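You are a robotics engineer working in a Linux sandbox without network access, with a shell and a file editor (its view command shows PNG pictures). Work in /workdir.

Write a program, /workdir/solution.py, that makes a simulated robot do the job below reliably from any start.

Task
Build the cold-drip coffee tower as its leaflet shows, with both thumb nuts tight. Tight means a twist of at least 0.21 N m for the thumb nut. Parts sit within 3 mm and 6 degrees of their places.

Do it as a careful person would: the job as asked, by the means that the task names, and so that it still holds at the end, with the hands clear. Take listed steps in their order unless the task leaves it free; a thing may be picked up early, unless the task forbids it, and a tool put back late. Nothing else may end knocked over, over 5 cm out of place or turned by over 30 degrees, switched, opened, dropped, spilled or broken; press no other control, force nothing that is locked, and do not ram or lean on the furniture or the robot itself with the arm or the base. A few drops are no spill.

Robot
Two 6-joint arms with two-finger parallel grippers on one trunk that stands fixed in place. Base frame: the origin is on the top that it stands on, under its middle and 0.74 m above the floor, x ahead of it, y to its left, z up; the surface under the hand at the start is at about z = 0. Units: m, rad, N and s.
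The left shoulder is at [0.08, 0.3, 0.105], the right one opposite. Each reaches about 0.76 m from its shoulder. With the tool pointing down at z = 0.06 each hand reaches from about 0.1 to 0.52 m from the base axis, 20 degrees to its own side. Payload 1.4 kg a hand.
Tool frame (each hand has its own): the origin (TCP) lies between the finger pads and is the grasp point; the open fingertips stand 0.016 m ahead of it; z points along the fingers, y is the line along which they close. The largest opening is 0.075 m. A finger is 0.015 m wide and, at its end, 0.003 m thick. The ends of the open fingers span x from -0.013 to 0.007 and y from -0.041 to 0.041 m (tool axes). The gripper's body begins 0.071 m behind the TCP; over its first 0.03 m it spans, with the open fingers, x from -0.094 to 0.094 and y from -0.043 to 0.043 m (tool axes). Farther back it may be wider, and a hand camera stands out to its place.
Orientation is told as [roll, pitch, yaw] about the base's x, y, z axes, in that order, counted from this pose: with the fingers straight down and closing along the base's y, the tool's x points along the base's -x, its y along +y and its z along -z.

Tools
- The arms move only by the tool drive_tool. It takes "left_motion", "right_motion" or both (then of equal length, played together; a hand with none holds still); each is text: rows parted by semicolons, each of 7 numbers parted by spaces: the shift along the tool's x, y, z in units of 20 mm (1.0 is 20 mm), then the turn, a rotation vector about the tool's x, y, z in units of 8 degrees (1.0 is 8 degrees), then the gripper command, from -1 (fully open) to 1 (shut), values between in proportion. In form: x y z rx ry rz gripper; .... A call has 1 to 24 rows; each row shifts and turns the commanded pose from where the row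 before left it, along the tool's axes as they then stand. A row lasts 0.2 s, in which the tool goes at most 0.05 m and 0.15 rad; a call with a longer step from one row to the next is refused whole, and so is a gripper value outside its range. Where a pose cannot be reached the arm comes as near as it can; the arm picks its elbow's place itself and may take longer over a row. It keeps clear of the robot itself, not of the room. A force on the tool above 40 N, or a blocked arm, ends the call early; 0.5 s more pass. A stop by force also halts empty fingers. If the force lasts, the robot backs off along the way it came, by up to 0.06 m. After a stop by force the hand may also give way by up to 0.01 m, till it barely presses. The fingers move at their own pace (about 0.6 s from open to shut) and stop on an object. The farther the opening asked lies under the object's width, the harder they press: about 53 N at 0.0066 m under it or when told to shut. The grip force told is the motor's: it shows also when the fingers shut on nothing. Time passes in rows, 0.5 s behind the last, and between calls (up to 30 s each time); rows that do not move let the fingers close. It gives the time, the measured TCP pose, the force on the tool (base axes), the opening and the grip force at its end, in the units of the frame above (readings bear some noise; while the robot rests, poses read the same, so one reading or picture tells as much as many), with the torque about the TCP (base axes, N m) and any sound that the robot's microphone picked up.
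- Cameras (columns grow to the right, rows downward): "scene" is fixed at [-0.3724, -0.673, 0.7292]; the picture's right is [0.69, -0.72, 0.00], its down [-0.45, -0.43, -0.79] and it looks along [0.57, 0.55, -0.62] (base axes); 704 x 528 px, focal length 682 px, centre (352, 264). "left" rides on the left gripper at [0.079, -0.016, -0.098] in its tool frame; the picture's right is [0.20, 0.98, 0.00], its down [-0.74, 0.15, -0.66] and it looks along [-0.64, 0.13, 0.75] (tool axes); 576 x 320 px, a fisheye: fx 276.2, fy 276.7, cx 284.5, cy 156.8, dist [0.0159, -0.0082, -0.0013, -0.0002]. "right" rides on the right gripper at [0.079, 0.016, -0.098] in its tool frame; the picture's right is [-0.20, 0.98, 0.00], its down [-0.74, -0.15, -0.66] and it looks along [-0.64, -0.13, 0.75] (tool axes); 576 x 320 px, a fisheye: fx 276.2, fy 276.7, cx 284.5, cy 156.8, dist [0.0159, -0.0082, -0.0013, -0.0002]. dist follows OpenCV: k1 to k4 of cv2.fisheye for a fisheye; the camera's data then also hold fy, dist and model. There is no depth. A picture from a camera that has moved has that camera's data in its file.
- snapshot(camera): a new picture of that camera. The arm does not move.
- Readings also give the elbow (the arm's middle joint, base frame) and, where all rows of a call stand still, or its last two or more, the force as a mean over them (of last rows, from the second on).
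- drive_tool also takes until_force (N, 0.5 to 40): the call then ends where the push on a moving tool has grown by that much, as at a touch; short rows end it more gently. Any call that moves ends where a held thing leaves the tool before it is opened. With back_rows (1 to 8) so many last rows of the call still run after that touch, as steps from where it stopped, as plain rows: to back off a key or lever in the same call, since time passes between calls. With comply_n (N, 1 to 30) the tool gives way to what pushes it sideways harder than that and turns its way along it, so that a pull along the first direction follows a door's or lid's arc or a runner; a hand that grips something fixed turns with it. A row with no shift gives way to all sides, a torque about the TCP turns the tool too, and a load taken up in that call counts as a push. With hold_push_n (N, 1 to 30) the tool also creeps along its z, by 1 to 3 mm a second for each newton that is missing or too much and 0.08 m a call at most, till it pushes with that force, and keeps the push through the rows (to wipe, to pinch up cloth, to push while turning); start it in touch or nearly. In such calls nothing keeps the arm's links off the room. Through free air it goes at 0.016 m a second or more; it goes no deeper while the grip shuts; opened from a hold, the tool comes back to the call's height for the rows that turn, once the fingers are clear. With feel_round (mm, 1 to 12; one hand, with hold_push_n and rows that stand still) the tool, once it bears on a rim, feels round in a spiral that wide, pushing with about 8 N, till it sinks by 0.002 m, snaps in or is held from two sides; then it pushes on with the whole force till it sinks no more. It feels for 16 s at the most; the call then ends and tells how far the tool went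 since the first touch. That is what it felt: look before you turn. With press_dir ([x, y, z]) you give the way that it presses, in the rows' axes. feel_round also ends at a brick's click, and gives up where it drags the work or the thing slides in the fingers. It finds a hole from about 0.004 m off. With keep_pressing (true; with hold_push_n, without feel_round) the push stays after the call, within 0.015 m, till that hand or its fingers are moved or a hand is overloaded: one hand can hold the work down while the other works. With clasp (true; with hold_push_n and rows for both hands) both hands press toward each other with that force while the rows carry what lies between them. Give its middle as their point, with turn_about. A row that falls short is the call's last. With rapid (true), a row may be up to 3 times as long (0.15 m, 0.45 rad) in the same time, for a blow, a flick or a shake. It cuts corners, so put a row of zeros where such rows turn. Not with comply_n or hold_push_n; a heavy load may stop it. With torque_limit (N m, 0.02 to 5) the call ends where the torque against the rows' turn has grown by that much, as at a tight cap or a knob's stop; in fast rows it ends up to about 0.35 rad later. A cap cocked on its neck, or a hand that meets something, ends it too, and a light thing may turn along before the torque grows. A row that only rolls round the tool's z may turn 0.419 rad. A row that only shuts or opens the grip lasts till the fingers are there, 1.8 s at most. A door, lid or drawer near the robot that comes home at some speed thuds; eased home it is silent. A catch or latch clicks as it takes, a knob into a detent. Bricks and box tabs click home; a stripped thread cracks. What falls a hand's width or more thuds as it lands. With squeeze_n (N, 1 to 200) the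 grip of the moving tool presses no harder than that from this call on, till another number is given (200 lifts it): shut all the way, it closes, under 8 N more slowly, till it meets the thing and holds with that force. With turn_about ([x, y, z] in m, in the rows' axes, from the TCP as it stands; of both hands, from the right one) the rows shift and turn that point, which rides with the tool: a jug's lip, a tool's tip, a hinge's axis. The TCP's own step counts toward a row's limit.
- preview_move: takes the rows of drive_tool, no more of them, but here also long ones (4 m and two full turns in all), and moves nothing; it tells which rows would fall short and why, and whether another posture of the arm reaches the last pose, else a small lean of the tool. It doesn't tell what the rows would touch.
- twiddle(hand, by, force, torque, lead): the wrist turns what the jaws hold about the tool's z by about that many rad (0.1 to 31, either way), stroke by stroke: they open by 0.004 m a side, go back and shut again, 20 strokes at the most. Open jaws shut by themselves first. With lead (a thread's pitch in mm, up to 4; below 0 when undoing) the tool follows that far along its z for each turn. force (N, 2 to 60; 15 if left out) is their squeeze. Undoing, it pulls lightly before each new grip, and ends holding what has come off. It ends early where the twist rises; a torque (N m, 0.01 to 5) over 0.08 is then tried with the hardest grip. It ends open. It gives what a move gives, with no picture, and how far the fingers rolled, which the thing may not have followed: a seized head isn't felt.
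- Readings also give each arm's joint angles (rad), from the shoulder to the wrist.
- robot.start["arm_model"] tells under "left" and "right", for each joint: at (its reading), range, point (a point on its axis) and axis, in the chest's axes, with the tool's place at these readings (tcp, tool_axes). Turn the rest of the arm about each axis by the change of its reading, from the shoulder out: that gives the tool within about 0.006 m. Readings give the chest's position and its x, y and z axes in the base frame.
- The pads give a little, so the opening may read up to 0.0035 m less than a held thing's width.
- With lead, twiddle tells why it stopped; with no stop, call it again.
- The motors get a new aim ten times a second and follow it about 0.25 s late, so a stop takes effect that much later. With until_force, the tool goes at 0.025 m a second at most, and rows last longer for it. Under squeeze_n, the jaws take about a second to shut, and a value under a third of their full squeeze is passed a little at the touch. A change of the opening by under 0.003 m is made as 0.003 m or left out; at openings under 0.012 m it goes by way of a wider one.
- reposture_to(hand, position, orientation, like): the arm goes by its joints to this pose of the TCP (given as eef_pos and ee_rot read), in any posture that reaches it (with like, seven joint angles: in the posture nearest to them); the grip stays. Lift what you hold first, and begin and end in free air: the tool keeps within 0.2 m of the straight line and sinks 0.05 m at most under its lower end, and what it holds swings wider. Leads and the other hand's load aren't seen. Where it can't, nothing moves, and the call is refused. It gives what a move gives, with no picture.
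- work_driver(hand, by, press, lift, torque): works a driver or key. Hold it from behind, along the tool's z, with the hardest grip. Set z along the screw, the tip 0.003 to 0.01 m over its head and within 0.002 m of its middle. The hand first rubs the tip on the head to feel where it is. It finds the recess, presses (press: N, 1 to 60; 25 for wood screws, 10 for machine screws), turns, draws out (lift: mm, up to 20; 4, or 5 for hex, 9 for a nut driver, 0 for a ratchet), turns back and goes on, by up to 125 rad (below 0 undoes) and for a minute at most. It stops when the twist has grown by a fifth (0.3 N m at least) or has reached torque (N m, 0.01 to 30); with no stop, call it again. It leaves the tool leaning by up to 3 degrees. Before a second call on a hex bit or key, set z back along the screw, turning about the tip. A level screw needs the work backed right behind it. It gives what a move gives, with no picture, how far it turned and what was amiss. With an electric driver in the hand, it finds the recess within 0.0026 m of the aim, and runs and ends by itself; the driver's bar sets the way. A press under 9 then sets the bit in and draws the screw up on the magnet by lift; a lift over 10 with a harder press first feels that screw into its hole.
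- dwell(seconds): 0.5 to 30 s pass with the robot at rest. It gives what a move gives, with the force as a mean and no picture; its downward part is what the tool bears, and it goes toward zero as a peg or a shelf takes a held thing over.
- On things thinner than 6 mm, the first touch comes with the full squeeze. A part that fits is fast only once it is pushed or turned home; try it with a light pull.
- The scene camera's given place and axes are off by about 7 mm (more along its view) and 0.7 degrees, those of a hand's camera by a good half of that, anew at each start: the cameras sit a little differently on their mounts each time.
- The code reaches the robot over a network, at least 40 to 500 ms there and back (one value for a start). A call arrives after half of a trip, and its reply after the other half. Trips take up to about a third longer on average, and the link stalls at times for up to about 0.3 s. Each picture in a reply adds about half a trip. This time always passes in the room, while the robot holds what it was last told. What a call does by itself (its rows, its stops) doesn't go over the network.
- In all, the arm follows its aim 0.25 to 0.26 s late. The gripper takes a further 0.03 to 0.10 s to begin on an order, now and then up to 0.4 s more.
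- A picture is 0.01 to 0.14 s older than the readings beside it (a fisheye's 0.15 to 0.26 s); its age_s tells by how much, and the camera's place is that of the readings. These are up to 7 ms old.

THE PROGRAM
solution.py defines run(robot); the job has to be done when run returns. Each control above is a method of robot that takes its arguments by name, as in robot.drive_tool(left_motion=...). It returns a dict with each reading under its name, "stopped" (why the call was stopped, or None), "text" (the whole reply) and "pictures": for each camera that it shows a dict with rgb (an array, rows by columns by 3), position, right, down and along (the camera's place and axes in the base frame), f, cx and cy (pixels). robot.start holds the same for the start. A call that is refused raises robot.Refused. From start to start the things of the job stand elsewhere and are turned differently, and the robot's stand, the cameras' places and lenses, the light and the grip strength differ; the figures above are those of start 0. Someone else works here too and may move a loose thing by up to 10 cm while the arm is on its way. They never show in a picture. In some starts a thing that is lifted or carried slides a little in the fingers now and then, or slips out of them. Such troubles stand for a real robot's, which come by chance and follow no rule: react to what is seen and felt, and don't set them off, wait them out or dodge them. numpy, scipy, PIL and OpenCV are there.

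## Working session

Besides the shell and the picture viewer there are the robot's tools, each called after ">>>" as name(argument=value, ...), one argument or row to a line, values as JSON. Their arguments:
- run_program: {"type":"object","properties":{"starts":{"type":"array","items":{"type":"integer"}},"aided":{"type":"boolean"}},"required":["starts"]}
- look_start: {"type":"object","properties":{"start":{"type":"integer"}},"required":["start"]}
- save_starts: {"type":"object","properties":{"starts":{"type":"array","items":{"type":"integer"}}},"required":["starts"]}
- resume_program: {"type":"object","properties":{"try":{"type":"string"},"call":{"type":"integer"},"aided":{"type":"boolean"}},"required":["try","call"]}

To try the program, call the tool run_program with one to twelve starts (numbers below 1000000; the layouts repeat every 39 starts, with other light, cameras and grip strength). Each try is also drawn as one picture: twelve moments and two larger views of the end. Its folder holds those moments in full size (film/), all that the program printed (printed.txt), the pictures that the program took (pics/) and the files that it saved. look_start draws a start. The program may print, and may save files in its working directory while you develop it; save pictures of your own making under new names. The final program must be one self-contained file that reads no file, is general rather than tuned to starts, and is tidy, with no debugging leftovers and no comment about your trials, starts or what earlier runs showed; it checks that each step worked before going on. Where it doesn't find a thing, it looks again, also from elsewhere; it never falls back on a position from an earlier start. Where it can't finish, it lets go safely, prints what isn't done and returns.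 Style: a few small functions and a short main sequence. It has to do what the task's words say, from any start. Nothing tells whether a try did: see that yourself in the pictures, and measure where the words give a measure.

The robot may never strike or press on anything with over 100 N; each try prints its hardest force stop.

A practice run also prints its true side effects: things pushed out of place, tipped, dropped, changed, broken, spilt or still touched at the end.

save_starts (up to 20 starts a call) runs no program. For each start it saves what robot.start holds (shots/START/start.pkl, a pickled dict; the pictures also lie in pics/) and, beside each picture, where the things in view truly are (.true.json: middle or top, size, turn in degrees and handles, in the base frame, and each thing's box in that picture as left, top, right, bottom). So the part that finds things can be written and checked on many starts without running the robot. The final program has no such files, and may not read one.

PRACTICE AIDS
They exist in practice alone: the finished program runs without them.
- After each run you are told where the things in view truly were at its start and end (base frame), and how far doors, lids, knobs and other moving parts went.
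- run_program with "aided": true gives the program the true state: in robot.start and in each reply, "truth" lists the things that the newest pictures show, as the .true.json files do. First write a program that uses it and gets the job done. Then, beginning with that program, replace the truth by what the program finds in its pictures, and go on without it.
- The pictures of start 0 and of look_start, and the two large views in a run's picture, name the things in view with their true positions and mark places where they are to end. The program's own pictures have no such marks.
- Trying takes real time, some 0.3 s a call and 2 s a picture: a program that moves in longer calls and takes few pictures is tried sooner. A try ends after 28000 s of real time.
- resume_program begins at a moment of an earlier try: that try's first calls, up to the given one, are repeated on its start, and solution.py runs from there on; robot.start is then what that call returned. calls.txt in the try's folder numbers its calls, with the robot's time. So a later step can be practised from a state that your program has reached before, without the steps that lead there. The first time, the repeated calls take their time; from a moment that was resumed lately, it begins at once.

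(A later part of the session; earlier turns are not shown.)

```bash
cd /workdir; cat src/a_geo.py src/b_shapes.py
```

```text
"""Builds the cold-drip coffee tower of the leaflet with two arms and their hand cameras.

A survey calibrates the arms and finds the parts. A Kalman filter then keeps the arms' errors and
every pose up to date from the outlines seen in each picture, and each step is planned against
those poses, carried out and checked by eye. Poses are 4 x 4 matrices; units are m, rad and N.
"""
from collections import namedtuple
from functools import cached_property, lru_cache

import cv2
import numpy as np
from scipy import ndimage, sparse
from scipy.linalg import block_diag
from scipy.optimize import nnls
from scipy.spatial import ConvexHull
from scipy.spatial.transform import Rotation

MM = 1e-3
DEG = np.pi / 180
norm = np.linalg.norm
inv = np.linalg.inv


class Trouble(Exception):
    """A step did not work."""


class Stopped(Trouble):
    """A move ended early."""


# ---------------------------------------------------------------- poses and kinematics

def shift(x=0., y=0., z=0.):
    offset = np.stack(np.broadcast_arrays(x, y, z), -1)
    pose = np.tile(np.eye(4), offset.shape[:-1] + (1, 1))
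    pose[..., :3, 3] = offset
    return pose


def spin(axis, angle):
    pose = np.tile(np.eye(4), np.shape(angle) + (1, 1))
    i, j = (axis + 1) % 3, (axis + 2) % 3
    pose[..., i, i] = pose[..., j, j] = np.cos(angle)
    pose[..., j, i], pose[..., i, j] = np.sin(angle), -np.sin(angle)
    return pose


def nudge(step):
    """The pose of a shift and a rotation vector."""
    pose = shift(*step[:3])
    pose[:3, :3] = Rotation.from_rotvec(step[3:]).as_matrix()
    return pose


def step_of(pose):
    return np.concatenate([pose[..., :3, 3], Rotation.from_matrix(pose[..., :3, :3]).as_rotvec()], -1)


def carry(pose, points):
    return points @ np.swapaxes(pose[..., :3, :3], -1, -2) + pose[..., None, :3, 3]


def unit(vectors):
    return vectors / (norm(vectors, axis=-1, keepdims=True) + 1e-12)


def adjoint(pose):
    """Maps a small step in the pose's own axes to the same motion in the outer frame."""
    turn = pose[:3, :3]
    return np.block([[turn, np.cross(pose[:3, 3], turn.T).T], [np.zeros((3, 3)), turn]])


DOWN = np.diag([-1., 1, -1, 1])
SIDES = {'left': 1, 'right': -1}
LINKS = [(shift(), 2), (shift(.02), 1), (shift(z=.264), 1), (shift(-.06, 0, .245), 1),
         (shift(z=.074), 0), (shift(), 2)]
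TCP = shift(.044, 0, .1663)
LOW = np.array([-2.5, -1.536, .035, -1.536, -1.536, -2.059])
HIGH = np.array([2.5, 2.059, 3.054, 1.536, 1.536, 2.059])


def pointing(heading, tilt):
    """The tool's axes with the fingers leaning from straight down by tilt, toward heading."""
    return spin(2, heading) @ spin(1, -np.asarray(tilt)) @ DOWN


def frames(stand, q):
    """The frames of the six joints and, last, the tool, for an arm on this stand."""
    chain = [stand]
    for (link, axis), angle in zip(LINKS, np.moveaxis(q, -1, 0)):
        chain.append(chain[-1] @ link @ spin(axis, angle))
    return chain[1:] + [chain[-1] @ TCP]


def solve(stand, pose):
    """The joint angles of a tool pose; nan where it is too far away."""
    pose = inv(stand) @ pose
    x, y, z = np.moveaxis((pose @ inv(TCP))[..., :3, 3], -1, 0)
    swing = np.arctan2(y, x)
    wrist = spin(2, -swing) @ pose
    pitch = np.arctan2(wrist[..., 0, 2], wrist[..., 2, 2]) % (2 * np.pi)
    out, up = np.hypot(x, y) - .02 - .074 * np.sin(pitch), z - .074 * np.cos(pitch)
    upper, fore = .264, np.hypot(.06, .245)
    cosine = (out ** 2 + up ** 2 - upper ** 2 - fore ** 2) / (2 * upper * fore)
    bend = np.arccos(np.where(abs(cosine) < 1, cosine, np.nan))
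    shoulder = np.arctan2(out, up) - np.arctan2(fore * np.sin(bend), upper + fore * cosine)
    elbow = bend + np.arctan2(.06, .245)
    return np.stack([swing, shoulder, elbow, pitch - shoulder - elbow,
                     -np.arcsin(np.clip(wrist[..., 1, 2], -1, 1)),
                     np.arctan2(wrist[..., 1, 0], wrist[..., 1, 1])], -1)


def twists(stand, q):
    """The motion in the base frame for a unit turn of each joint, as columns."""
    return np.stack([adjoint(frame)[:, 3 + axis] for frame, (_, axis) in zip(frames(stand, q), LINKS)], 1)


# ---------------------------------------------------------------- shapes

def span(a, b, c):
    """Where a t^2 + 2 b t + c is negative."""
    root = np.sqrt(np.where(b * b > a * c, b * b - a * c, np.nan))
    return (-b - root) / a, (-b + root) / a


class Solid:
    """A simple body with a colour and points all over its surface."""

    @cached_property
    def ball(self):
        centre = (self.points.min(0) + self.points.max(0)) / 2
        return centre, 1.03 * norm(self.points - centre, axis=1).max()


class Round(Solid):
    """A cylinder along z with an optional bore, given in mm."""

    def __init__(self, colour, radius, low, high, bore=0., x=0.):
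        self.colour = colour
        self.radius, self.low, self.high, self.bore, self.x = np.array([radius, low, high, bore, x]) * MM
        levels = np.linspace(self.low, self.high, 2 + int((high - low) / 8))
        self.points = np.vstack([self.circle(self.radius, z, 8 * MM)[0] for z in levels])

    def circle(self, radius, z, gap):
        angle = np.linspace(0, 2 * np.pi, 4 * max(2, int(1.6 * radius / gap)), endpoint=False)
        cos, sin = np.cos(angle), np.sin(angle)
        return np.c_[self.x + radius * cos, radius * sin, z + 0 * cos], np.c_[-sin, cos, 0 * cos]

    def distance(self, points):
        out = np.hypot(points[:, 0] - self.x, points[:, 1])
        side = np.maximum(out - self.radius, self.bore - out if self.bore else -1)
        end = np.maximum(self.low - points[:, 2], points[:, 2] - self.high)
        return np.where((side > 0) & (end > 0), np.hypot(side, end), np.maximum(side, end))

    def hit(self, eye, rays):
        flat = eye[:2] - [self.x, 0]
        a, b, c = (rays[:, :2] ** 2).sum(1) + 1e-12, rays[:, :2] @ flat, flat @ flat
        ends = (np.array([[self.low], [self.high]]) - eye[2]) / (rays[:, 2] + 1e-12)
        near, far = span(a, b, c - self.radius ** 2)
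        near, far = np.maximum(near, ends.min(0)), np.minimum(far, ends.max(0))
        if self.bore:
            enter, leave = span(a, b, c - self.bore ** 2)
            near = np.where((enter < near) & (near < leave), leave, near)
        return np.where((near < far) & (near > 0), near, np.inf)

    def edges(self, eye, gap):
        """Points and directions of the rims and of the sides as seen from the eye."""
        lines = [self.circle(r, z, gap) for r in (self.radius, self.bore) if r for z in (self.low, self.high)]
        bearing = np.arctan2(eye[1], eye[0] - self.x)
        half = np.arccos(min(1, self.radius / np.hypot(eye[0] - self.x, eye[1])))
        for angle in bearing - half, bearing + half:
            x, y = self.x + self.radius * np.cos(angle), self.radius * np.sin(angle)
            lines.append(segment(np.array([x, y, self.low]), np.array([x, y, self.high]), gap))
        return lines


def segment(a, b, gap):
    count = 1 + int(norm(b - a) / gap)
    return a + np.outer(np.arange(count) + .5, b - a) / count, np.tile(unit(b - a), (count, 1))


class Hull(Solid):
    """The convex hull of corners given in mm."""

    def __init__(self, colour, corners):
        self.colour = colour
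        hull = ConvexHull(np.array(corners) * MM)
        self.planes = np.unique(hull.equations.round(7), axis=0)
        self.lines = [hull.points[np.intersect1d(hull.simplices[i], hull.simplices[j])]
                      for i, others in enumerate(hull.neighbors) for j in others
                      if i < j and hull.equations[i, :3] @ hull.equations[j, :3] < .999]
        grid = np.mgrid[tuple(slice(a, b, 8 * MM) for a, b in zip(hull.min_bound, hull.max_bound + 8 * MM))]
        grid = grid.reshape(3, -1).T
        heights = grid @ self.planes[:, :3].T + self.planes[:, 3]
        faces = grid - heights.max(1)[:, None] * self.planes[heights.argmax(1), :3]
        faces = faces[(abs(heights.max(1)) < 4.1 * MM) & (self.distance(faces) < 1e-6)]
        self.points = np.vstack([hull.points, faces] + [points for points, _ in self.edges(None, 8 * MM)])

    def distance(self, points):
        return (self.planes[:, :3] @ points.T + self.planes[:, 3:]).max(0)

    def hit(self, eye, rays):
        slope = self.planes[:, :3] @ rays.T + 1e-12
        reach = -(self.planes[:, :3] @ eye + self.planes[:, 3])[:, None] / slope
        near, far = np.where(slope < 0, reach, -np.inf).max(0), np.where(slope > 0, reach, np.inf).min(0)
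        return np.where((near < far) & (near > 0), near, np.inf)

    def edges(self, eye, gap):
        return [segment(a, b, gap) for a, b in self.lines]


def box(colour, xs, ys, zs, bevels=((0, 0, 0),)):
    """A box whose corners are drawn in by each of the bevels."""
    return Hull(colour, [(xs[i] + dx * (1 - 2 * i), ys[j] + dy * (1 - 2 * j), zs[k] + dz * (1 - 2 * k))
                         for i, j, k in np.ndindex(2, 2, 2) for dx, dy, dz in bevels])


class Thing:
    """Solids that move as one. The pose is in the base frame, or in the tool's while an arm holds it."""

    def __init__(self, kind, pose, solids=None):
        self.kind, self.local, self.holder = kind, pose, None
        self.solids = solids or SHAPES[kind]
        self.points = np.vstack([solid.points for solid in self.solids])

    @property
    def pose(self):
        return self.holder.pose @ self.local if self.holder else self.local

    def distance(self, points):
        inside = carry(inv(self.pose), points)
        return np.min([solid.distance(inside) for solid in self.solids], 0)


# Each thing has its origin under its middle, and z along its axis.
SHAPES = {
    'table': [box('table', (-200, 640), (-700, 700), (-30, 0))],
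    'board': [box('blue', (-164, 164), (-429.3, 429.3), (9.9, 10)), box('table', (-165, 165), (-430, 430), (0, 9.9)),
              box('vague', (42, 112), (-229, -159), (10, 32))],
    'base': [box('vague', (-99, 99), (-54.2, 54.2), (0, 7)),
             box('wood', (-100, 100), (-55, 55), (6, 25), 1.5 * (1 - np.eye(3))), Round('vague', 36.5, 24, 28, 30)]
            + [Round('brass', *part, x=x) for x in (-75, 75) for part in ((4, 25, 216.5), (3, 216.5, 219))],
    'carafe': [Round('glass', 29, 0, 66, 27), Round('glass', 27.5, 0, 3), Round('orange', 29.6, 45.5, 59.5, 28.9)],
    'tube': [Round('dark', 9, 0, 80, 4.5)],
    'shelf': [Round('wood', 36, 0, 10, 21.5)] + [box('wood', xs, (-14, 14), (0, 10), 3.5 * np.eye(3)[:2]) for xs in ((-90, -28), (28, 90))],
    'grounds': [Round('glass', 20, 0, 16), Round('glass', 26, 16, 54, 24)],
    'strainer': [Round('steel', 21.5, 0, 3), Round('steel', 21.7, 3, 45.5, 19.5)],
    'flask': [Round('brass', 2.5, 0, 4), Round('brass', 7, 4, 10.5), Round('glass', 20, 10.5, 20.5), Round('glass', 29, 20.5, 78.5, 27)],
    'lid': [Round('wood', 25, 0, 7), Round('wood', 29, 7, 14), Round('brass', 9, 14, 28), Round('brass', 7, 28, 30)],
    'nut': [Round('brass', 8, 0, 4, 4), Round('brass', 13.8, 4, 14, 4)],
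    'leaflet': [Hull('paper', [(x, y, z) for x, z in ((-97, 0), (-97, 12), (25, 265), (50, 265), (97, 0)) for y in (-210, 210)])],
    'mast': [Round('vague', 52, 0, 110), Round('vague', 35, 110, 900)],
}


def finger(side, opening):
    """The tip and the root of a finger, from cuts across it: z, least x and thickness."""
    cuts = [(16, -9, 3), (-22, -40, 13), (-60, -94, 27)]
    return [Hull('dark', [(x, side * (opening / 2 + y), z) for z, back, thick in pair
                          for x in (7, back) for y in (0, thick)]) for pair in zip(cuts, cuts[1:])]


@lru_cache(None)
def hand(side, opening):
    """The solids of a gripper in its tool frame, for an opening in mm."""
    eye = -18 * side
    stalk = [(x, y + dy, z + dz) for x, y, z in ((-15, 0, -125), (88, eye, -113)) for dy in (-6, 6) for dz in (-6, 6)]
    return finger(1, opening) + finger(-1, opening) + [
        box('dark', (-96, 9), (-43, 43), (-88, -60)), box('dark', (-97, -17), (-28, 28), (-112, -88)),
        Round('dark', 31, -200, -88, x=-44), Hull('dark', stalk),
        box('dark', (76, 102), (eye - 13, eye + 13), (-124, -98))]


def limb(joint, start, end, radius):
    """A link as a rod between two points (x, z) of a joint's frame, in mm."""
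    dx, dz = np.subtract(end, start)
    return joint, shift(start[0] * MM, 0, start[1] * MM) @ spin(1, np.arctan2(dx, dz)), Round('dark', radius, -25, np.hypot(dx, dz) + 25)


LIMBS = [limb(1, (0, 0), (0, 264), 45), limb(2, (0, 0), (-60, 50), 45), limb(2, (-60, 50), (-60, 245), 40),
         limb(3, (0, 0), (-50, 70), 40), limb(3, (-65, 74), (0, 74), 35)]
```

```bash
cd /workdir; cat src/c_arm.py src/d_see.py
```

```text
# ---------------------------------------------------------------- the arms

OPEN = .075
# How far each joint trails its command, unloaded and for each N m; the links' weights and their places.
DRAG = np.array([[7, 3, 5, 11, 11.5, 14.5], [0, 2.3, 2.3, 4.5, 12, 0]]) * 1e-3
WEIGHTS = [(0, 0, 0, 0), (9.8, 0, 0, .13), (8.8, -.06, 0, .13), (4.4, -.04, 0, .06), (3.9, 0, 0, .03), (6.9, .005, 0, .08)]
# How far an arm may truly be from its readings: joint offsets, backlash, sag, a slowly changing
# rest, the shift and turn of its stand, and those of the camera on its mount.
SPREAD = np.r_[.02, .02, .03, .04, .04, .04, [.003] * 6, 1e-5, .03, .03, .06, .1, .3,
               [.001] * 6, [.003] * 3, .015, .02, 1e-5, [.003] * 3, [.005] * 3]
WOBBLE, STAND, MOUNT = slice(18, 24), slice(24, 30), slice(30, 36)


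class Arm:
    """One arm: its readings, its last command, and what is known of its friction and errors."""

    def __init__(self, name, start):
        self.name, self.side = name, SIDES[name]
        self.plan = shift(.06, .3 * self.side, .105)
        self.errors, self.held, self.opening, self.aim = np.zeros(len(SPREAD)), None, OPEN, None
        self.leads, self.way, self.gains = np.zeros((2, 6)), np.zeros(6), np.ones(3, np.float32)
        self.read(start)
        picture = start['pictures'][name]
        camera = shift(*picture['position'])
        camera[:3, :3] = Rotation.from_matrix(np.c_[picture['right'], picture['down'], picture['along']]).as_matrix()
        self.mount = inv(self.pose) @ camera

    def read(self, reply):
        told = shift(*reply[self.name + '_eef_pos'])
        told[:3, :3] = Rotation.from_euler('xyz', reply[self.name + '_ee_rot']).as_matrix()
        self.reading = solve(self.plan, told @ DOWN)
        self.aim = self.reading if self.aim is None else self.aim
        self.width = reply[self.name + '_gripper_width']
        self.torque = np.array(reply[self.name + '_wrist_torque'])
        self.correct()

    def error_map(self, q, lead):
        """The joints' errors for a unit of each of the arm's error terms."""
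        motion = twists(self.plan, q)
        centre = carry(frames(self.plan, q)[-1], np.array([[-.04, 0, -.1]]))[0]
        weight = -(motion[2] + np.cross(motion[3:].T, centre)[:, 2])
        return np.hstack([np.eye(6), np.diag(-np.tanh(lead / .004)), np.diag(weight), np.eye(6)])

    def correct(self):
        """Works out the true joint angles and tool pose from the readings."""
        self.map = self.error_map(self.reading, self.aim - self.reading)
        self.q = self.reading + self.map @ self.errors[:WOBBLE.stop]
        self.stand = self.plan @ nudge(self.errors[STAND])
        self.pose = frames(self.stand, self.q)[-1]

    @property
    def camera(self):
        """The camera's pose in the tool frame."""
        return self.mount @ nudge(self.errors[MOUNT])

    def slack(self, q):
        """How far true joint angles are inside their useful ranges; -1 where there are none."""
        bend, q = q[..., 2], q - self.errors[:6]
        out = .02 + .264 * np.sin(q[..., 1]) + .252 * np.sin(q[..., 1] + bend - .24) + .074 * np.sin(q[..., 1:4].sum(-1))
        return np.nan_to_num(np.min([np.minimum(q - LOW, HIGH - q).min(-1), bend - .5, 2.75 - bend, 4 * out - .15], 0), nan=-1)

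    def drag(self, q):
        """The lead that the command needs to move each joint down, and up."""
        chain, motion = frames(self.plan, q), twists(self.plan, q)
        moments = [weight * carry(frame, np.array([place]))[0] for frame, (weight, *place) in zip(chain, WEIGHTS)]
        beyond = np.cumsum(np.c_[moments, np.array(WEIGHTS)[:, 0]][::-1], 0)[::-1]
        load = motion[2] * beyond[:, 3] + np.cross(motion[3:].T, beyond[:, :3])[:, 2]
        return np.outer([-1, 1], DRAG[0] + DRAG[1] * abs(load)) + self.leads

    def command(self, q, lead):
        """The command that holds the joints at true angles with this lead."""
        return np.clip(q + lead - self.error_map(q, lead) @ self.errors[:WOBBLE.stop], LOW + .003, HIGH - .003)

    def aims(self, path):
        """The commands that take the joints along a true path in spite of their friction."""
        lead, last, out = self.aim - self.reading, self.q, [self.aim]
        for q in path:
            moving = np.clip(lead + 10 * (q - last), *self.drag(q))
            lead, self.way = np.where(abs(q - last) > 1e-5, moving, lead), np.where(abs(q - last) > 1e-5, np.sign(q - last), self.way)
            aim, last = self.command(q, lead), q
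            step = step_of(inv(frames(self.plan, out[-1])[-1]) @ frames(self.plan, aim)[-1])
            out.extend(np.linspace(out[-1], aim, 2 + int(max(norm(step[:3]) / .048, norm(step[3:]) / .145)))[1:])
        return out[1:]

    def learn(self, moved, gain):
        """Takes the friction that the joints showed in the last free move into the next ones."""
        surprise = self.aim - self.reading - self.drag(self.q)
        self.leads += gain * np.clip(surprise, -.012, .012) * (moved & (np.outer([-1, 1], self.way) > 0))

    def rows(self, aims):
        """The text of drive_tool for these commands, which become the arm's last."""
        poses = frames(self.plan, np.array([self.aim] + list(aims)))[-1]
        steps = step_of(inv(poses[:-1]) @ poses[1:]) / np.repeat([.02, 8 * DEG], 3)
        self.aim = aims[-1]
        return '; '.join(' '.join('%.6f' % value for value in [*step, 1 - 2 * self.opening / OPEN]) for step in steps)

    def things(self, q=None, opening=None):
        """The arm's gripper and links as things in the way."""
        chain = frames(self.stand, self.q if q is None else q)
        gripper = Thing('hand', chain[-1], hand(self.side, round((opening or self.width) / MM)))
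        return [gripper] + [Thing('link', chain[joint] @ pose, [solid]) for joint, pose, solid in LIMBS]


def paced(path, pace=1.):
    """Samples a dense joint path at the rate of rows, easing in and out."""
    poses = frames(shift(), path)[-1]
    steps = step_of(inv(poses[:-1]) @ poses[1:])
    cost = np.max([norm(steps[:, :3], axis=1) / .04, norm(steps[:, 3:], axis=1) / .11,
                   abs(np.diff(path, axis=0)).max(1) / .16], 0)
    along = np.r_[0, np.cumsum(cost / pace + 1e-9)]
    beat = np.arange(int(along[-1]) + 4)
    speed = np.minimum(np.minimum((beat + 1) / 3, ((len(beat) - beat) / 4) ** 2), 1)
    marks = np.cumsum(speed) / speed.sum() * along[-1]
    return np.stack([np.interp(marks, along, joint) for joint in path.T], 1)


def between(a, b, gap=.03):
    return np.linspace(a, b, 2 + int(abs(b - a).max() / gap))


def straight(arm, start, end, gap=.004):
    """The joint path of a straight move of the tool."""
    step = step_of(inv(start) @ end)
    count = 2 + int(max(norm(step[:3]), .1 * norm(step[3:])) / gap)
    return solve(arm.stand, np.array([start @ nudge(step * part) for part in np.linspace(0, 1, count)]))


# ---------------------------------------------------------------- keeping clear

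class Space:
    """Tells how much room an arm has to spare, with a given opening and load."""
    FAR = .025

    def __init__(self, arm, things, opening, load=()):
        self.arm = arm
        self.solids = []
        for thing in things:
            for solid in thing.solids:
                points = carry(thing.pose, solid.points)
                self.solids.append((solid, inv(thing.pose), points.min(0) - self.FAR, points.max(0) + self.FAR))
        points = np.vstack([solid.points for solid in hand(arm.side, round(opening / MM))] + list(load))
        margins = np.minimum(.001 + .06 * np.hypot(points[:, 0], points[:, 2] - .012), .007)
        cells = np.where(margins < .003, .002, np.where(margins < .006, .007, .011))[:, None]
        chosen = np.unique(np.c_[(points / cells).round(), cells], axis=0, return_index=True)[1]
        self.points, self.margins = points[chosen], margins[chosen]
        self.balls = [(joint, carry(pose, np.linspace([0, 0, 0], [0, 0, solid.high + solid.low], 2 + int(solid.high / .035))),
                       solid.radius + .005) for joint, pose, solid in LIMBS]

    def room(self, points, margins):
        """The least distance of each set of points from the things, less the points' margins."""
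        flat, reach = points.reshape(-1, 3), np.max(margins)
        columns, least = flat.T.copy(), np.minimum(flat[:, 2], self.FAR + reach)
        lowest, highest = columns.min(1) - reach, columns.max(1) + reach
        for solid, into, low, high in self.solids:
            if (lowest < high).all() and (highest > low).all():
                near = np.flatnonzero(((columns > low[:, None] - reach) & (columns < high[:, None] + reach)).all(0))
                least[near] = np.minimum(least[near], solid.distance(carry(into, flat[near])))
        return (least.reshape(points.shape[:-1]) - margins).min(-1)

    def __call__(self, q):
        shape, q = np.shape(q)[:-1], np.reshape(q, (-1, 6))
        out = np.full(len(q), -1.)
        able = np.flatnonzero(self.arm.slack(q) > .01)
        for part in (able[i:i + 40] for i in range(0, len(able), 40)):
            chain = frames(self.arm.stand, q[part])
            points = carry(chain[-1], self.points)
            links = [self.room(carry(chain[joint], centres), radius) for joint, centres, radius in self.balls]
            x, y, z = np.moveaxis(carry(inv(chain[1]), points[:, ::5]), -1, 0)
            own = np.sqrt(x ** 2 + y ** 2 + (z - np.clip(z, -.02, .27)) ** 2).min(1) - .068
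            foot = norm(points[:, ::5] - [.06, .3 * self.arm.side, .04], axis=-1).min(1) - .1
            out[part] = np.min([self.room(points, self.margins), own, foot] + links, 0)
        return out.reshape(shape)


def route(space, start, goal, rng):
    """Corners of a clear joint path, by growing a tree from either end."""
    ends = np.array([start, goal])
    rooms = space(ends)

    def clear(a, b):
        path = between(a, b, .025)
        away = abs(path[:, None] - ends).max(-1)
        need = np.minimum((np.minimum(rooms, .003) - .001 + .05 * away).min(1), .012)
        return all((space(path[i::4]) >= need[i::4]).all() for i in range(min(4, len(path))))

    def branch(tree, q):
        node = min(tree, key=lambda node: norm(node[-1] - q))
        return node + [q] if clear(node[-1], q) else None

    trees = [[[start]], [[goal]]]
    path = [start, goal] if clear(start, goal) else None
    for attempt in range(1500):
        if path:
            break
        grown, other = trees[attempt % 2], trees[1 - attempt % 2]
        node = grown[rng.integers(len(grown))][-1]
        lifted = solve(space.arm.stand, shift(*rng.normal([0, 0, .07], .04)) @ frames(space.arm.stand, node)[-1])
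        q = lifted if attempt % 3 == 0 else node + rng.normal([0, -.2, -.2, 0, 0, 0], .3) * rng.uniform(.2, 1.5)
        limb = space(q) > .005 and branch(grown, q)
        if limb:
            grown.append(limb)
            rest = branch(other, q)
            path = rest and (limb + rest[-2::-1])[::1 - 2 * (attempt % 2)]
    if not path:
        raise Trouble('no clear way for the %s arm' % space.arm.name)
    corners = [0]
    while corners[-1] < len(path) - 1:
        corners.append(next(j for j in range(len(path) - 1, 0, -1) if j == corners[-1] + 1 or clear(path[corners[-1]], path[j])))
    return [path[i] for i in corners]


# ---------------------------------------------------------------- pictures

# Each material's mean and spread in red against blue, in greenness and in brightness, all as logarithms.
TINTS = {
    'blue': [(-.42, .028, 4.85), (.05, .016, .3)], 'table': [(.41, .066, 5.), (.08, .02, .3)],
    'wood': [(.5, -.018, 4.25), (.16, .026, .4)], 'brass': [(1.15, .32, 4.35), (.32, .11, .5)],
    'glass': [(-.15, .085, 5.1), (.12, .028, .3)], 'orange': [(.79, .08, 4.85), (.07, .028, .35)],
    'steel': [(-.06, 0, 4.7), (.1, .025, .5)], 'dark': [(-.04, 0, 3.7), (.11, .028, .45)],
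    'paper': [(.06, .025, 5.25), (.08, .02, .25)]}
COLOURS = [*TINTS, 'vague']
GAMMA = 2.
BLUE = np.array([100, 128, 152])


def materials(rgb):
    """For each pixel, how likely it shows each material."""
    red, green, blue = np.log(np.moveaxis(rgb, -1, 0) + 8)
    tint = np.array([red - blue, green - (red + blue) / 2, (red + green + blue) / 3])
    likely = np.array([(1 + sum(((value - mean) / spread) ** 2 for value, mean, spread in zip(tint, *each)) / 6) ** -4.5
                       / float(np.prod(each[1])) for each in TINTS.values()])
    return np.moveaxis(likely / (likely.sum(0) + 3), 0, -1)


def balance(views):
    """The gains that give the board its usual blue in these pictures of one camera."""
    seen = []
    for view in views:
        pixels = np.mgrid[40:536:4, 2:320:4].reshape(2, -1).T
        rays = view.rays(pixels) @ view.pose[:3, :3].T
        ground = view.pose[:3, 3] + rays * (view.pose[2, 3] / np.maximum(-rays[:, 2:], 1e-3))
        rgb = view.rgb[pixels[:, 1], pixels[:, 0]].astype(float)
        seen.append(rgb[(abs(ground[:, :2] - [.32, 0]) < [.2, .6]).all(1) & (rgb[:, 2] > 1.18 * rgb[:, 0] + 4)])
    return np.float32(BLUE / np.median(np.vstack(seen), 0))


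class View:
    """A hand camera's picture, with the state of the robot when it was taken."""

    def __init__(self, arm, picture, arms):
        self.arm, self.rgb = arm, picture['rgb']
        self.focal, self.centre = np.array([picture['f'], picture['fy']]), np.array([picture['cx'], picture['cy']])
        self.lens = np.r_[picture['dist'][::-1], 1]
        self.joints = {each: (each.reading, each.map) for each in arms}
        self.limbs = arm.things()[:1] + [thing for each in arms if each is not arm for thing in each.things()]
        self.noise = np.zeros(6)

    @cached_property
    def image(self):
        return cv2.GaussianBlur((self.rgb * self.arm.gains) ** GAMMA, (0, 0), .6)

    @cached_property
    def materials(self):
        return np.uint8(255 * materials(self.image ** (1 / GAMMA)))

    def inside(self, pixels):
        return (abs(pixels - self.centre) < self.centre - 4).all(-1) & (norm(pixels - self.centre, axis=-1) < 290)

    def tool(self, arm):
        """An arm's tool pose, and its motion for a unit of each of the arm's errors but the mount's."""
        reading, error_map = self.joints[arm]
        q = reading + error_map @ arm.errors[:WOBBLE.stop] + self.noise * (arm is self.arm)
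        return frames(arm.stand, q)[-1], np.hstack([twists(arm.stand, q) @ error_map, adjoint(arm.stand)])

    def locate(self):
        """Sets the camera's pose, and gives its motion for a unit of each of the arm's error terms."""
        tool, motion = self.tool(self.arm)
        self.pose, self.limbs[0].local = tool @ self.arm.camera, tool
        return np.hstack([motion, adjoint(self.pose)])

    def pixels(self, points):
        """Where points of the base frame lie in the picture."""
        points = (points - self.pose[:3, 3]) @ self.pose[:3, :3]
        out = np.hypot(points[:, 0], points[:, 1]) + 1e-12
        angle = np.minimum(np.arctan2(out, points[:, 2]), 1.5)
        return points[:, :2] * (angle * np.polyval(self.lens, angle ** 2) / out)[:, None] * self.focal + self.centre

    def rays(self, pixels):
        """The lines of sight of pixels, in the camera's axes."""
        flat = (pixels - self.centre) / self.focal
        angle = out = norm(flat, axis=1) + 1e-12
        for _ in range(4):
            angle = out / np.polyval(self.lens, angle ** 2)
        return np.c_[flat * (np.sin(angle) / out)[:, None], np.cos(angle)]

    def pose_of(self, thing):
        return self.tool(thing.holder)[0] @ thing.local if thing.holder in self.joints else thing.pose

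    def cast(self, things, rays):
        """The distance, thing's number and colour that each ray from the camera meets first."""
        reach, owner, colour = np.full(len(rays), np.inf), np.full(len(rays), -1), np.full(len(rays), -1)
        for number, thing in enumerate(things):
            into = inv(self.pose_of(thing)) @ self.pose
            eye, turned = into[:3, 3], rays @ into[:3, :3].T
            for solid in thing.solids:
                centre, radius = solid.ball
                clear = (centre - eye) @ (centre - eye) - radius ** 2
                near = np.flatnonzero(turned @ (centre - eye) > (clear ** .5 if clear > 0 else -np.inf))
                if len(near):
                    met = solid.hit(eye, turned[near])
                    first = met < reach[near]
                    near = near[first]
                    reach[near], owner[near], colour[near] = met[first], number, COLOURS.index(solid.colour)
        return reach, owner, colour

    def own_hand(self):
        """The pixels that the camera's own fingers and palm cover."""
        mask = np.zeros(self.rgb.shape[:2], np.uint8)
        for solid in self.limbs[0].solids[:5]:
            spots = self.pixels(carry(self.limbs[0].pose, solid.points))
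            cv2.fillConvexPoly(mask, cv2.convexHull(spots.round().astype(np.int32)), 1)
        return mask


def matches(views):
    """Features seen in two pictures: the pictures' numbers and the two lines of sight."""
    sift = cv2.SIFT_create(1200, contrastThreshold=.012, enable_precise_upscale=True)
    features, pairs = [], []
    for view in views:
        free = np.uint8(cv2.dilate(view.own_hand(), np.ones((25, 25))) == 0)
        free[:, :30] = free[:, -35:] = 0
        spots, marks = sift.detectAndCompute(cv2.cvtColor(view.rgb, cv2.COLOR_RGB2GRAY), free)
        features.append((view.rays(np.array([spot.pt for spot in spots])), np.sqrt(marks / marks.sum(1)[:, None])))
    for i, (rays, marks) in enumerate(features):
        for j, (other_rays, other_marks) in enumerate(features[:i]):
            gaps = 2 - 2 * marks @ other_marks.T
            best, two = gaps.argmin(1), np.partition(gaps, 1, axis=1)
            good = (two[:, 0] < .55 * two[:, 1]) & (gaps.argmin(0)[best] == np.arange(len(best)))
            if good.sum() >= 8:
                pairs.append(np.c_[np.tile([i, j], (good.sum(), 1)), rays[good], other_rays[best[good]]])
    return np.vstack(pairs)


def calibrate(arms, views):
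    """Sets the arms' errors so that the lines of sight of matched features meet; gives their covariance."""
    for view in views:
        view.locate()
    pairs = matches(views)
    first, second = pairs[:, :2].T.astype(int)
    size, columns = len(SPREAD), (pairs[:, :2, None].astype(int) * 6 + np.arange(6)).ravel()
    spread = np.r_[SPREAD, SPREAD, np.tile(SPREAD[WOBBLE], len(views))]
    state = np.zeros(len(spread))
    for turn in range(22):
        motion = np.zeros((len(views), 6, len(state)))
        for i, view in enumerate(views):
            own = view.locate()
            motion[i, :, arms.index(view.arm) * size:][:, :size] = own
            motion[i, :, 2 * size + 6 * i:][:, :6] = own[:, WOBBLE]
        poses = np.array([view.pose for view in views])
        a, b = [(poses[index, :3, :3] @ rays[..., None])[..., 0] for index, rays in ((first, pairs[:, 2:5]), (second, pairs[:, 5:]))]
        from_a, from_b = poses[first, :3, 3], poses[second, :3, 3]
        across_a, across_b = np.cross(from_b - from_a, a), np.cross(b, from_b - from_a)
        scale = norm(np.c_[across_a, across_b], axis=1)
        miss = (across_a * b).sum(1) / scale
        pull = np.cross(a, b) - (miss / scale)[:, None] * (np.cross(a, across_a) + np.cross(across_b, b))
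        slope = np.c_[-pull, np.cross(a, across_b) - np.cross(from_a, pull), pull, np.cross(b, across_a) + np.cross(from_b, pull)]
        width = max(.0015, .05 * .75 ** turn)
        weight = 1 / (1 + (miss / width) ** 2) / width
        slope = sparse.csr_matrix(((slope * (weight / scale)[:, None]).ravel(), columns, np.arange(len(miss) + 1) * 12),
                                  (len(miss), 6 * len(views)))
        motion = motion.reshape(-1, len(state))
        information = motion.T @ (slope.T @ slope).toarray() @ motion + np.diag(spread ** -2)
        state -= np.linalg.solve(information, motion.T @ (slope.T @ (miss * weight)) + state / spread ** 2)
        for arm, errors in zip(arms, state[:2 * size].reshape(2, -1)):
            arm.errors = errors.copy()
            arm.correct()
        for view, noise in zip(views, state[2 * size:].reshape(-1, 6)):
            view.noise = noise
    for view in views:
        view.locate()
    return inv(information)[:2 * size, :2 * size]
```

```bash
cd /workdir; cat src/e_fit.py src/f_rig.py
```

```text
# ---------------------------------------------------------------- fitting outlines

class Outline:
    """The edges that things should show in a view, and the edges found near them."""

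    def __init__(self, view, things, scene):
        self.view = view
        eye, scene = view.pose[:3, 3], things + [each for each in scene if each not in things] + view.limbs
        lines = []
        for number, thing in enumerate(things):
            pose = view.pose_of(thing)
            gap = max(norm(pose[:3, 3] - eye), .1) * GAPS.get(thing.kind, .012)
            parts = [line for solid in thing.solids for line in solid.edges(carry(inv(pose), eye[None])[0], gap)]
            points, ways = map(np.vstack, zip(*parts))
            lines.append(np.c_[carry(pose, points), ways @ pose[:3, :3].T, np.full(len(points), number)])
        lines = np.vstack(lines)
        lines = lines[view.inside(view.pixels(lines[:, :3]))]
        self.points, self.owner = lines[:, :3], lines[:, 6].astype(int)
        self.pixels = view.pixels(self.points)
        self.normals = unit(view.pixels(self.points + 1e-5 * lines[:, 3:6]) - self.pixels)[:, ::-1] * [1, -1]
        own, self.colours = self.sides(scene, .2)
        self.expected = np.where(own, self.colours, -1)
        self.keep(own.any(1) & (self.colours[:, 0] != self.colours[:, 1]) & (self.colours.max(1) < len(TINTS)))
        self.keep((self.sides(scene, 1.8)[1] == self.colours).all(1))
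        slope = np.stack([((view.pixels(self.points + step) - self.pixels) * self.normals).sum(1)
                          for step in 1e-5 * np.eye(3)], 1) / 1e-5
        self.slope = np.c_[slope, np.cross(self.points, slope)]

    def keep(self, chosen):
        for name, values in vars(self).items():
            if isinstance(values, np.ndarray):
                setattr(self, name, values[chosen])

    def across(self, offsets):
        return self.pixels[:, None] + np.reshape(offsets, (-1, 1)) * self.normals[:, None]

    def sides(self, scene, offset):
        """On either side of each edge point: whether its own thing shows there, and the colour."""
        rays = self.view.rays(self.across([-offset, offset]).reshape(-1, 2)) 
        _, owner, colour = self.view.cast(scene, rays)
        return owner.reshape(-1, 2) == self.owner[:, None], colour.reshape(-1, 2)

    def search(self, reach):
        """Sets the offsets and strengths of the likeliest edges within reach pixels of each point."""
        offsets = np.arange(-reach - 3, reach + 3.1)
        spots = np.float32(self.across(offsets))
        profile = np.stack([ndimage.map_coordinates(plane, spots.T[::-1], order=1, mode='nearest').T
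                            for plane in self.view.image.transpose(2, 0, 1)], -1)
        change = norm(profile[:, 2:] - profile[:, :-2], axis=-1)
        before, here, after = change[:, 1:-3], change[:, 2:-2], change[:, 3:-1]
        profile **= 1 / GAMMA
        contrast = ((profile[:, 4:-2] - profile[:, 2:-4]) ** 2).sum(-1)
        strength = (here > before) * (here >= after) * contrast / (contrast + 12 ** 2) * self.view.inside(spots[:, 3:-3])
        found = offsets[3:-3] + (after - before) / np.maximum(4 * here - 2 * (before + after), 1e-6)
        likely, rows = materials(profile), np.arange(len(profile))
        ends = likely[:, 1:-5], likely[:, 5:-1]
        for side in 0, 1:
            inner, outer = [end[rows, :, self.expected[:, side]] for end in (ends[side], ends[1 - side])]
            agrees = np.clip(1.5 * (inner - outer) + .3 * inner + .03, 0, 1)
            strength *= np.where(self.expected[:, side, None] >= 0, agrees, 1)
        best = np.argsort(-strength * np.exp(-(offsets[3:-3] / reach) ** 2), axis=1)[:, :4]
        self.found, self.strength = np.take_along_axis(found, best, 1), np.take_along_axis(strength, best, 1)


GAPS = {'board': .04, 'nut': .006, 'leaflet': .04}


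def fit(views, things, scene, arms, covariance, seen=None, rounds=3, noise=1.):
    """Moves the things, and the arms' errors, so that the outlines of those seen meet their edges in the views.

    The state holds the errors of each arm, then a small step of each thing. Gives its new covariance
    and, for each thing seen, how many of its edge points were in view and which part of them was found.
    """
    size, seen = len(SPREAD), seen or things
    errors, poses = [arm.errors for arm in arms], [thing.local for thing in things]
    state, prior, doubt = np.zeros(len(covariance)), inv(covariance), covariance
    for turn in range(rounds):
        slopes, outlines = [], []
        for view in views:
            motion = np.zeros((len(seen), 6, len(state)))
            for number, thing in enumerate(seen):
                motion[number, :, size * len(arms) + 6 * things.index(thing):][:, :6] = adjoint(view.pose_of(thing))
                if thing.holder in arms:
                    motion[number, :, size * arms.index(thing.holder):][:, :MOUNT.start] = view.tool(thing.holder)[1]
                elif thing.holder in things:
                    motion[number, :, size * len(arms) + 6 * things.index(thing.holder):][:, :6] = adjoint(thing.holder.pose)
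            if view.arm in arms:
                motion[:, :, size * arms.index(view.arm):][:, :, :size] -= view.locate()
            outline = Outline(view, seen, scene)
            slope = np.zeros((len(outline.owner), len(state)))
            for number in np.unique(outline.owner):
                slope[outline.owner == number] = outline.slope[outline.owner == number] @ motion[number]
            outline.doubt = np.minimum(np.sqrt((slope @ doubt * slope).sum(1)), 12) * (1 if turn == 0 else 2) + .3 * (rounds - turn)
            outline.search(int(4 + 2.2 * outline.doubt.max(initial=0)))
            slopes.append(slope)
            outlines.append(outline)
        slope, start = np.vstack(slopes), state
        found, strength, widths, owner = [np.concatenate([getattr(outline, name) for outline in outlines])
                                          for name in ('found', 'strength', 'doubt', 'owner')]
        for cooling in 1, 1, .7, .5, .35, .2, .1, 0, 0:
            width = np.hypot(.7, widths * cooling)[:, None]
            share = strength * np.exp(-((found - (slope @ (state - start))[:, None]) / width) ** 2 / 2)
            trust = share.sum(1) / (share.sum(1) + .15)
            target = (share * found).sum(1) / (share.sum(1) + 1e-12) + slope @ start
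            weighted = slope.T * trust / (noise ** 2 + (widths * cooling) ** 2)
            doubt = inv(prior + weighted @ slope)
            state = doubt @ (weighted @ target)
        for arm, old, step in zip(arms, errors, state[:size * len(arms)].reshape(-1, size)):
            arm.errors = old + step
            arm.correct()
        for thing, old, step in zip(things, poses, state[size * len(arms):].reshape(-1, 6)):
            thing.local = old @ nudge(step)
    counts = np.bincount(owner, minlength=len(seen))
    support = np.bincount(owner, trust, len(seen)) / np.maximum(counts, 1)
    return (doubt + doubt.T) / 2, dict(zip(seen, zip(counts, support)))


# ---------------------------------------------------------------- the robot

# Joint angles of the left arm, mirrored for the right, from which the cameras cover the table.
SURVEY = np.array([
    [0, -.09, 1.25, 1.36, 0, 0], [-.6, -.3, 1.45, 1.35, -.1, -.8], [-.73, -.66, 1.79, 1.21, -.36, -1.61],
    [-.09, -.31, 1.66, 1.24, .46, -1.9], [.55, -.85, 1.98, 1.3, .57, -1.9], [1.18, -.52, 1.82, 1.4, .63, -1.9],
    [.7, -.23, 1.48, 1.47, .83, -1.9], [.7, -.45, 1.5, 1.4, .35, .1], [1.03, -.25, 1.47, 1.21, .2, 1.9],
    [.15, .11, 1.41, 1.47, -.77, 1.78], [-.06, -.61, 1.83, 1.27, -.7, 1.86], [-.89, -.71, 1.95, 1.43, -.69, 1.9],
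    [-.99, -.33, 1.66, 1.47, -.61, 1.9], [-.47, -.27, 1.45, 1.35, -.07, .97]])


def mirrored(arm, q):
    return q * [arm.side, 1, 1, 1, arm.side, arm.side]


class Rig:
    """The robot and what it knows of the things around it."""

    def __init__(self, robot):
        self.robot, self.rng = robot, np.random.default_rng(0)
        self.arms = [Arm(name, robot.start) for name in SIDES]
        self.things, self.support, self.covariance = [], {}, np.diag(np.tile(SPREAD, 2) ** 2)
        self.fixed = [Thing('mast', spin(1, -.2)), Thing('table', shift())]

    def other(self, arm):
        return self.arms[arm is self.arms[0]]

    def one(self, kind):
        return next(thing for thing in self.things if thing.kind == kind)

    def call(self, control, **arguments):
        reply = getattr(self.robot, control)(**arguments)
        for number, arm in enumerate(self.arms):
            before = arm.reading
            arm.read(reply)
            keep, wobble = np.exp(-norm(arm.reading - before) / .25), number * len(SPREAD) + np.r_[WOBBLE]
            self.covariance[wobble] *= keep
            self.covariance[:, wobble] *= keep
            self.covariance[wobble, wobble] += (1 - keep ** 2) * SPREAD[WOBBLE] ** 2
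            arm.errors[WOBBLE] *= keep
            arm.correct()
        return reply

    # ---- moving

    def drive(self, aims, **options):
        """Plays commands, given for each arm that moves."""
        length = max(map(len, aims.values()))
        for i in range(0, length, 24):
            rows = {arm.name + '_motion': arm.rows((list(each) + [each[-1]] * (length - len(each)))[i:i + 24])
                    for arm, each in aims.items()}
            reply = self.call('drive_tool', **rows, **options)
            if reply['stopped'] or any('out of reach' in key for key in reply):
                for arm in aims:
                    self.relax(arm)
                raise Stopped(reply['stopped'] or 'a pose was out of reach')

    def relax(self, arm):
        """Makes the place where an arm stands its command."""
        q = np.clip(arm.reading, LOW + .005, HIGH - .005)
        pose = frames(arm.plan, q)[-1] @ DOWN
        arm.aim = q
        self.call('reposture_to', hand=arm.name, position=pose[:3, 3].tolist(),
                  orientation=Rotation.from_matrix(pose[:3, :3]).as_euler('xyz').tolist())

    def follow(self, arm, *paths, pace=1., free=True, **options):
        """Takes an arm along dense joint paths, one after the other."""
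        path = np.vstack([paced(each, pace) for each in paths])
        if not np.isfinite(path).all():
            raise Trouble('a pose is out of reach')
        self.drive({arm: arm.aims([*path, path[-1]])}, **options)
        if free:
            arm.learn(abs(path[-1] - path[max(-6, -len(path))]) > .01, .3)

    def slide(self, arm, goal, **options):
        self.follow(arm, straight(arm, arm.pose, goal), **options)

    def creep(self, arm, goal, points, tolerance):
        """Brings an arm the last millimetres to a tool pose, judged at some points, reversing few joints."""
        target = solve(arm.stand, goal)
        weights = [np.c_[np.eye(3), np.cross(point, np.eye(3))] * [[1], [1], [.5]] / len(points) ** .5 for point in points]
        effect = np.vstack(weights + [.04 * np.eye(6)[3:]]) @ twists(arm.stand, target)
        levers, stuck = norm(effect, axis=0), np.zeros(6, bool)
        for _ in range(7):
            miss = effect @ (target - arm.q)
            if not norm(miss) > tolerance:
                break
            options = []
            for flips in np.ndindex(*[2] * 6):
                way = np.where(arm.way < 0, -1, 1) * (1 - 2 * np.array(flips))
                step, rest = nnls(np.vstack([effect * way, np.diag(.15 * levers)]), np.r_[miss, np.zeros(6)])
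                options.append((np.hypot(rest, .0015 * norm(levers * flips)), step * way))
            step = min(options, key=lambda option: option[0])[1]
            step[abs(step) * levers < .05 * MM] = 0
            way, before = np.sign(step), arm.reading
            turned = np.where(way < 0, *arm.drag(arm.q)) - .002 * way
            lead = np.where(way * arm.way < 0, turned, arm.aim - arm.reading + .0015 * way * stuck)
            arm.way = np.where(way, way, arm.way)
            self.drive({arm: [arm.command(arm.q + step, lead)] * 2})
            moved = (arm.reading - before) * way
            stuck = moved < .3 * abs(step)
            arm.learn(moved > .0012, .6)

    def space(self, arm, opening=None, skip=(), more=()):
        things = [thing for thing in self.things if thing not in skip and thing is not arm.held]
        load = [carry(arm.held.local, arm.held.points)] if arm.held else []
        things += self.fixed[:1] + self.other(arm).things() + list(more)
        return Space(arm, things, opening or max(arm.width, arm.opening), load)

    def travel(self, arm, goal, first=()):
        """Takes an arm to joint angles by a clear way, after some first paths."""
        corners = route(self.space(arm), first[-1][-1] if first else arm.q, goal, self.rng)
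        self.follow(arm, *first, *map(between, corners, corners[1:]))

    def grip(self, arm, opening, **options):
        arm.opening = opening
        self.drive({arm: [arm.aim]}, **options)

    # ---- seeing

    def snap(self, arm):
        return View(arm, self.robot.snapshot(camera=arm.name)['pictures'][arm.name], self.arms)

    def survey(self):
        """Raises both hands and takes pictures from all round."""
        views = []
        for q in [None, *SURVEY]:
            goals = {arm: arm.q - [0, 0, .65, 0, 0, 0] if q is None else mirrored(arm, q) for arm in self.arms}
            paths = {arm: paced(between(arm.q, goal)) for arm, goal in goals.items()}
            self.drive({arm: arm.aims([*path, path[-1]]) for arm, path in paths.items()})
            for arm in self.arms:
                arm.opening = .004
                if q is not None:
                    views.append(self.snap(arm))
        return views

    def doubt(self, thing, spread, frame=None, fresh=False):
        """Adds doubt about a thing's pose, in the axes of a frame given in its own; fresh forgets the old."""
        if thing not in self.things:
            self.things.append(thing)
            self.covariance = block_diag(self.covariance, np.zeros((6, 6)))
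        own = 2 * len(SPREAD) + 6 * self.things.index(thing) + np.arange(6)
        if fresh:
            self.covariance[own] = self.covariance[:, own] = 0
        root = (np.eye(6) if frame is None else adjoint(frame)) * np.multiply(spread, [MM] * 3 + [DEG] * 3)
        self.covariance[np.ix_(own, own)] += root @ root.T + 1e-12 * np.eye(6)

    def absorb(self, views, rounds=4):
        """Brings the arms' errors and all poses up to date with some pictures."""
        self.covariance, self.support = fit(views, self.things, self.things + self.fixed, self.arms, self.covariance,
                                            rounds=rounds, noise=2.)

    def look(self, *arms):
        for thing in self.things:
            self.doubt(thing, (.1, .1, .03, .02, .02, .05))
        self.views = [self.snap(arm) for arm in arms]
        self.absorb(self.views)
```

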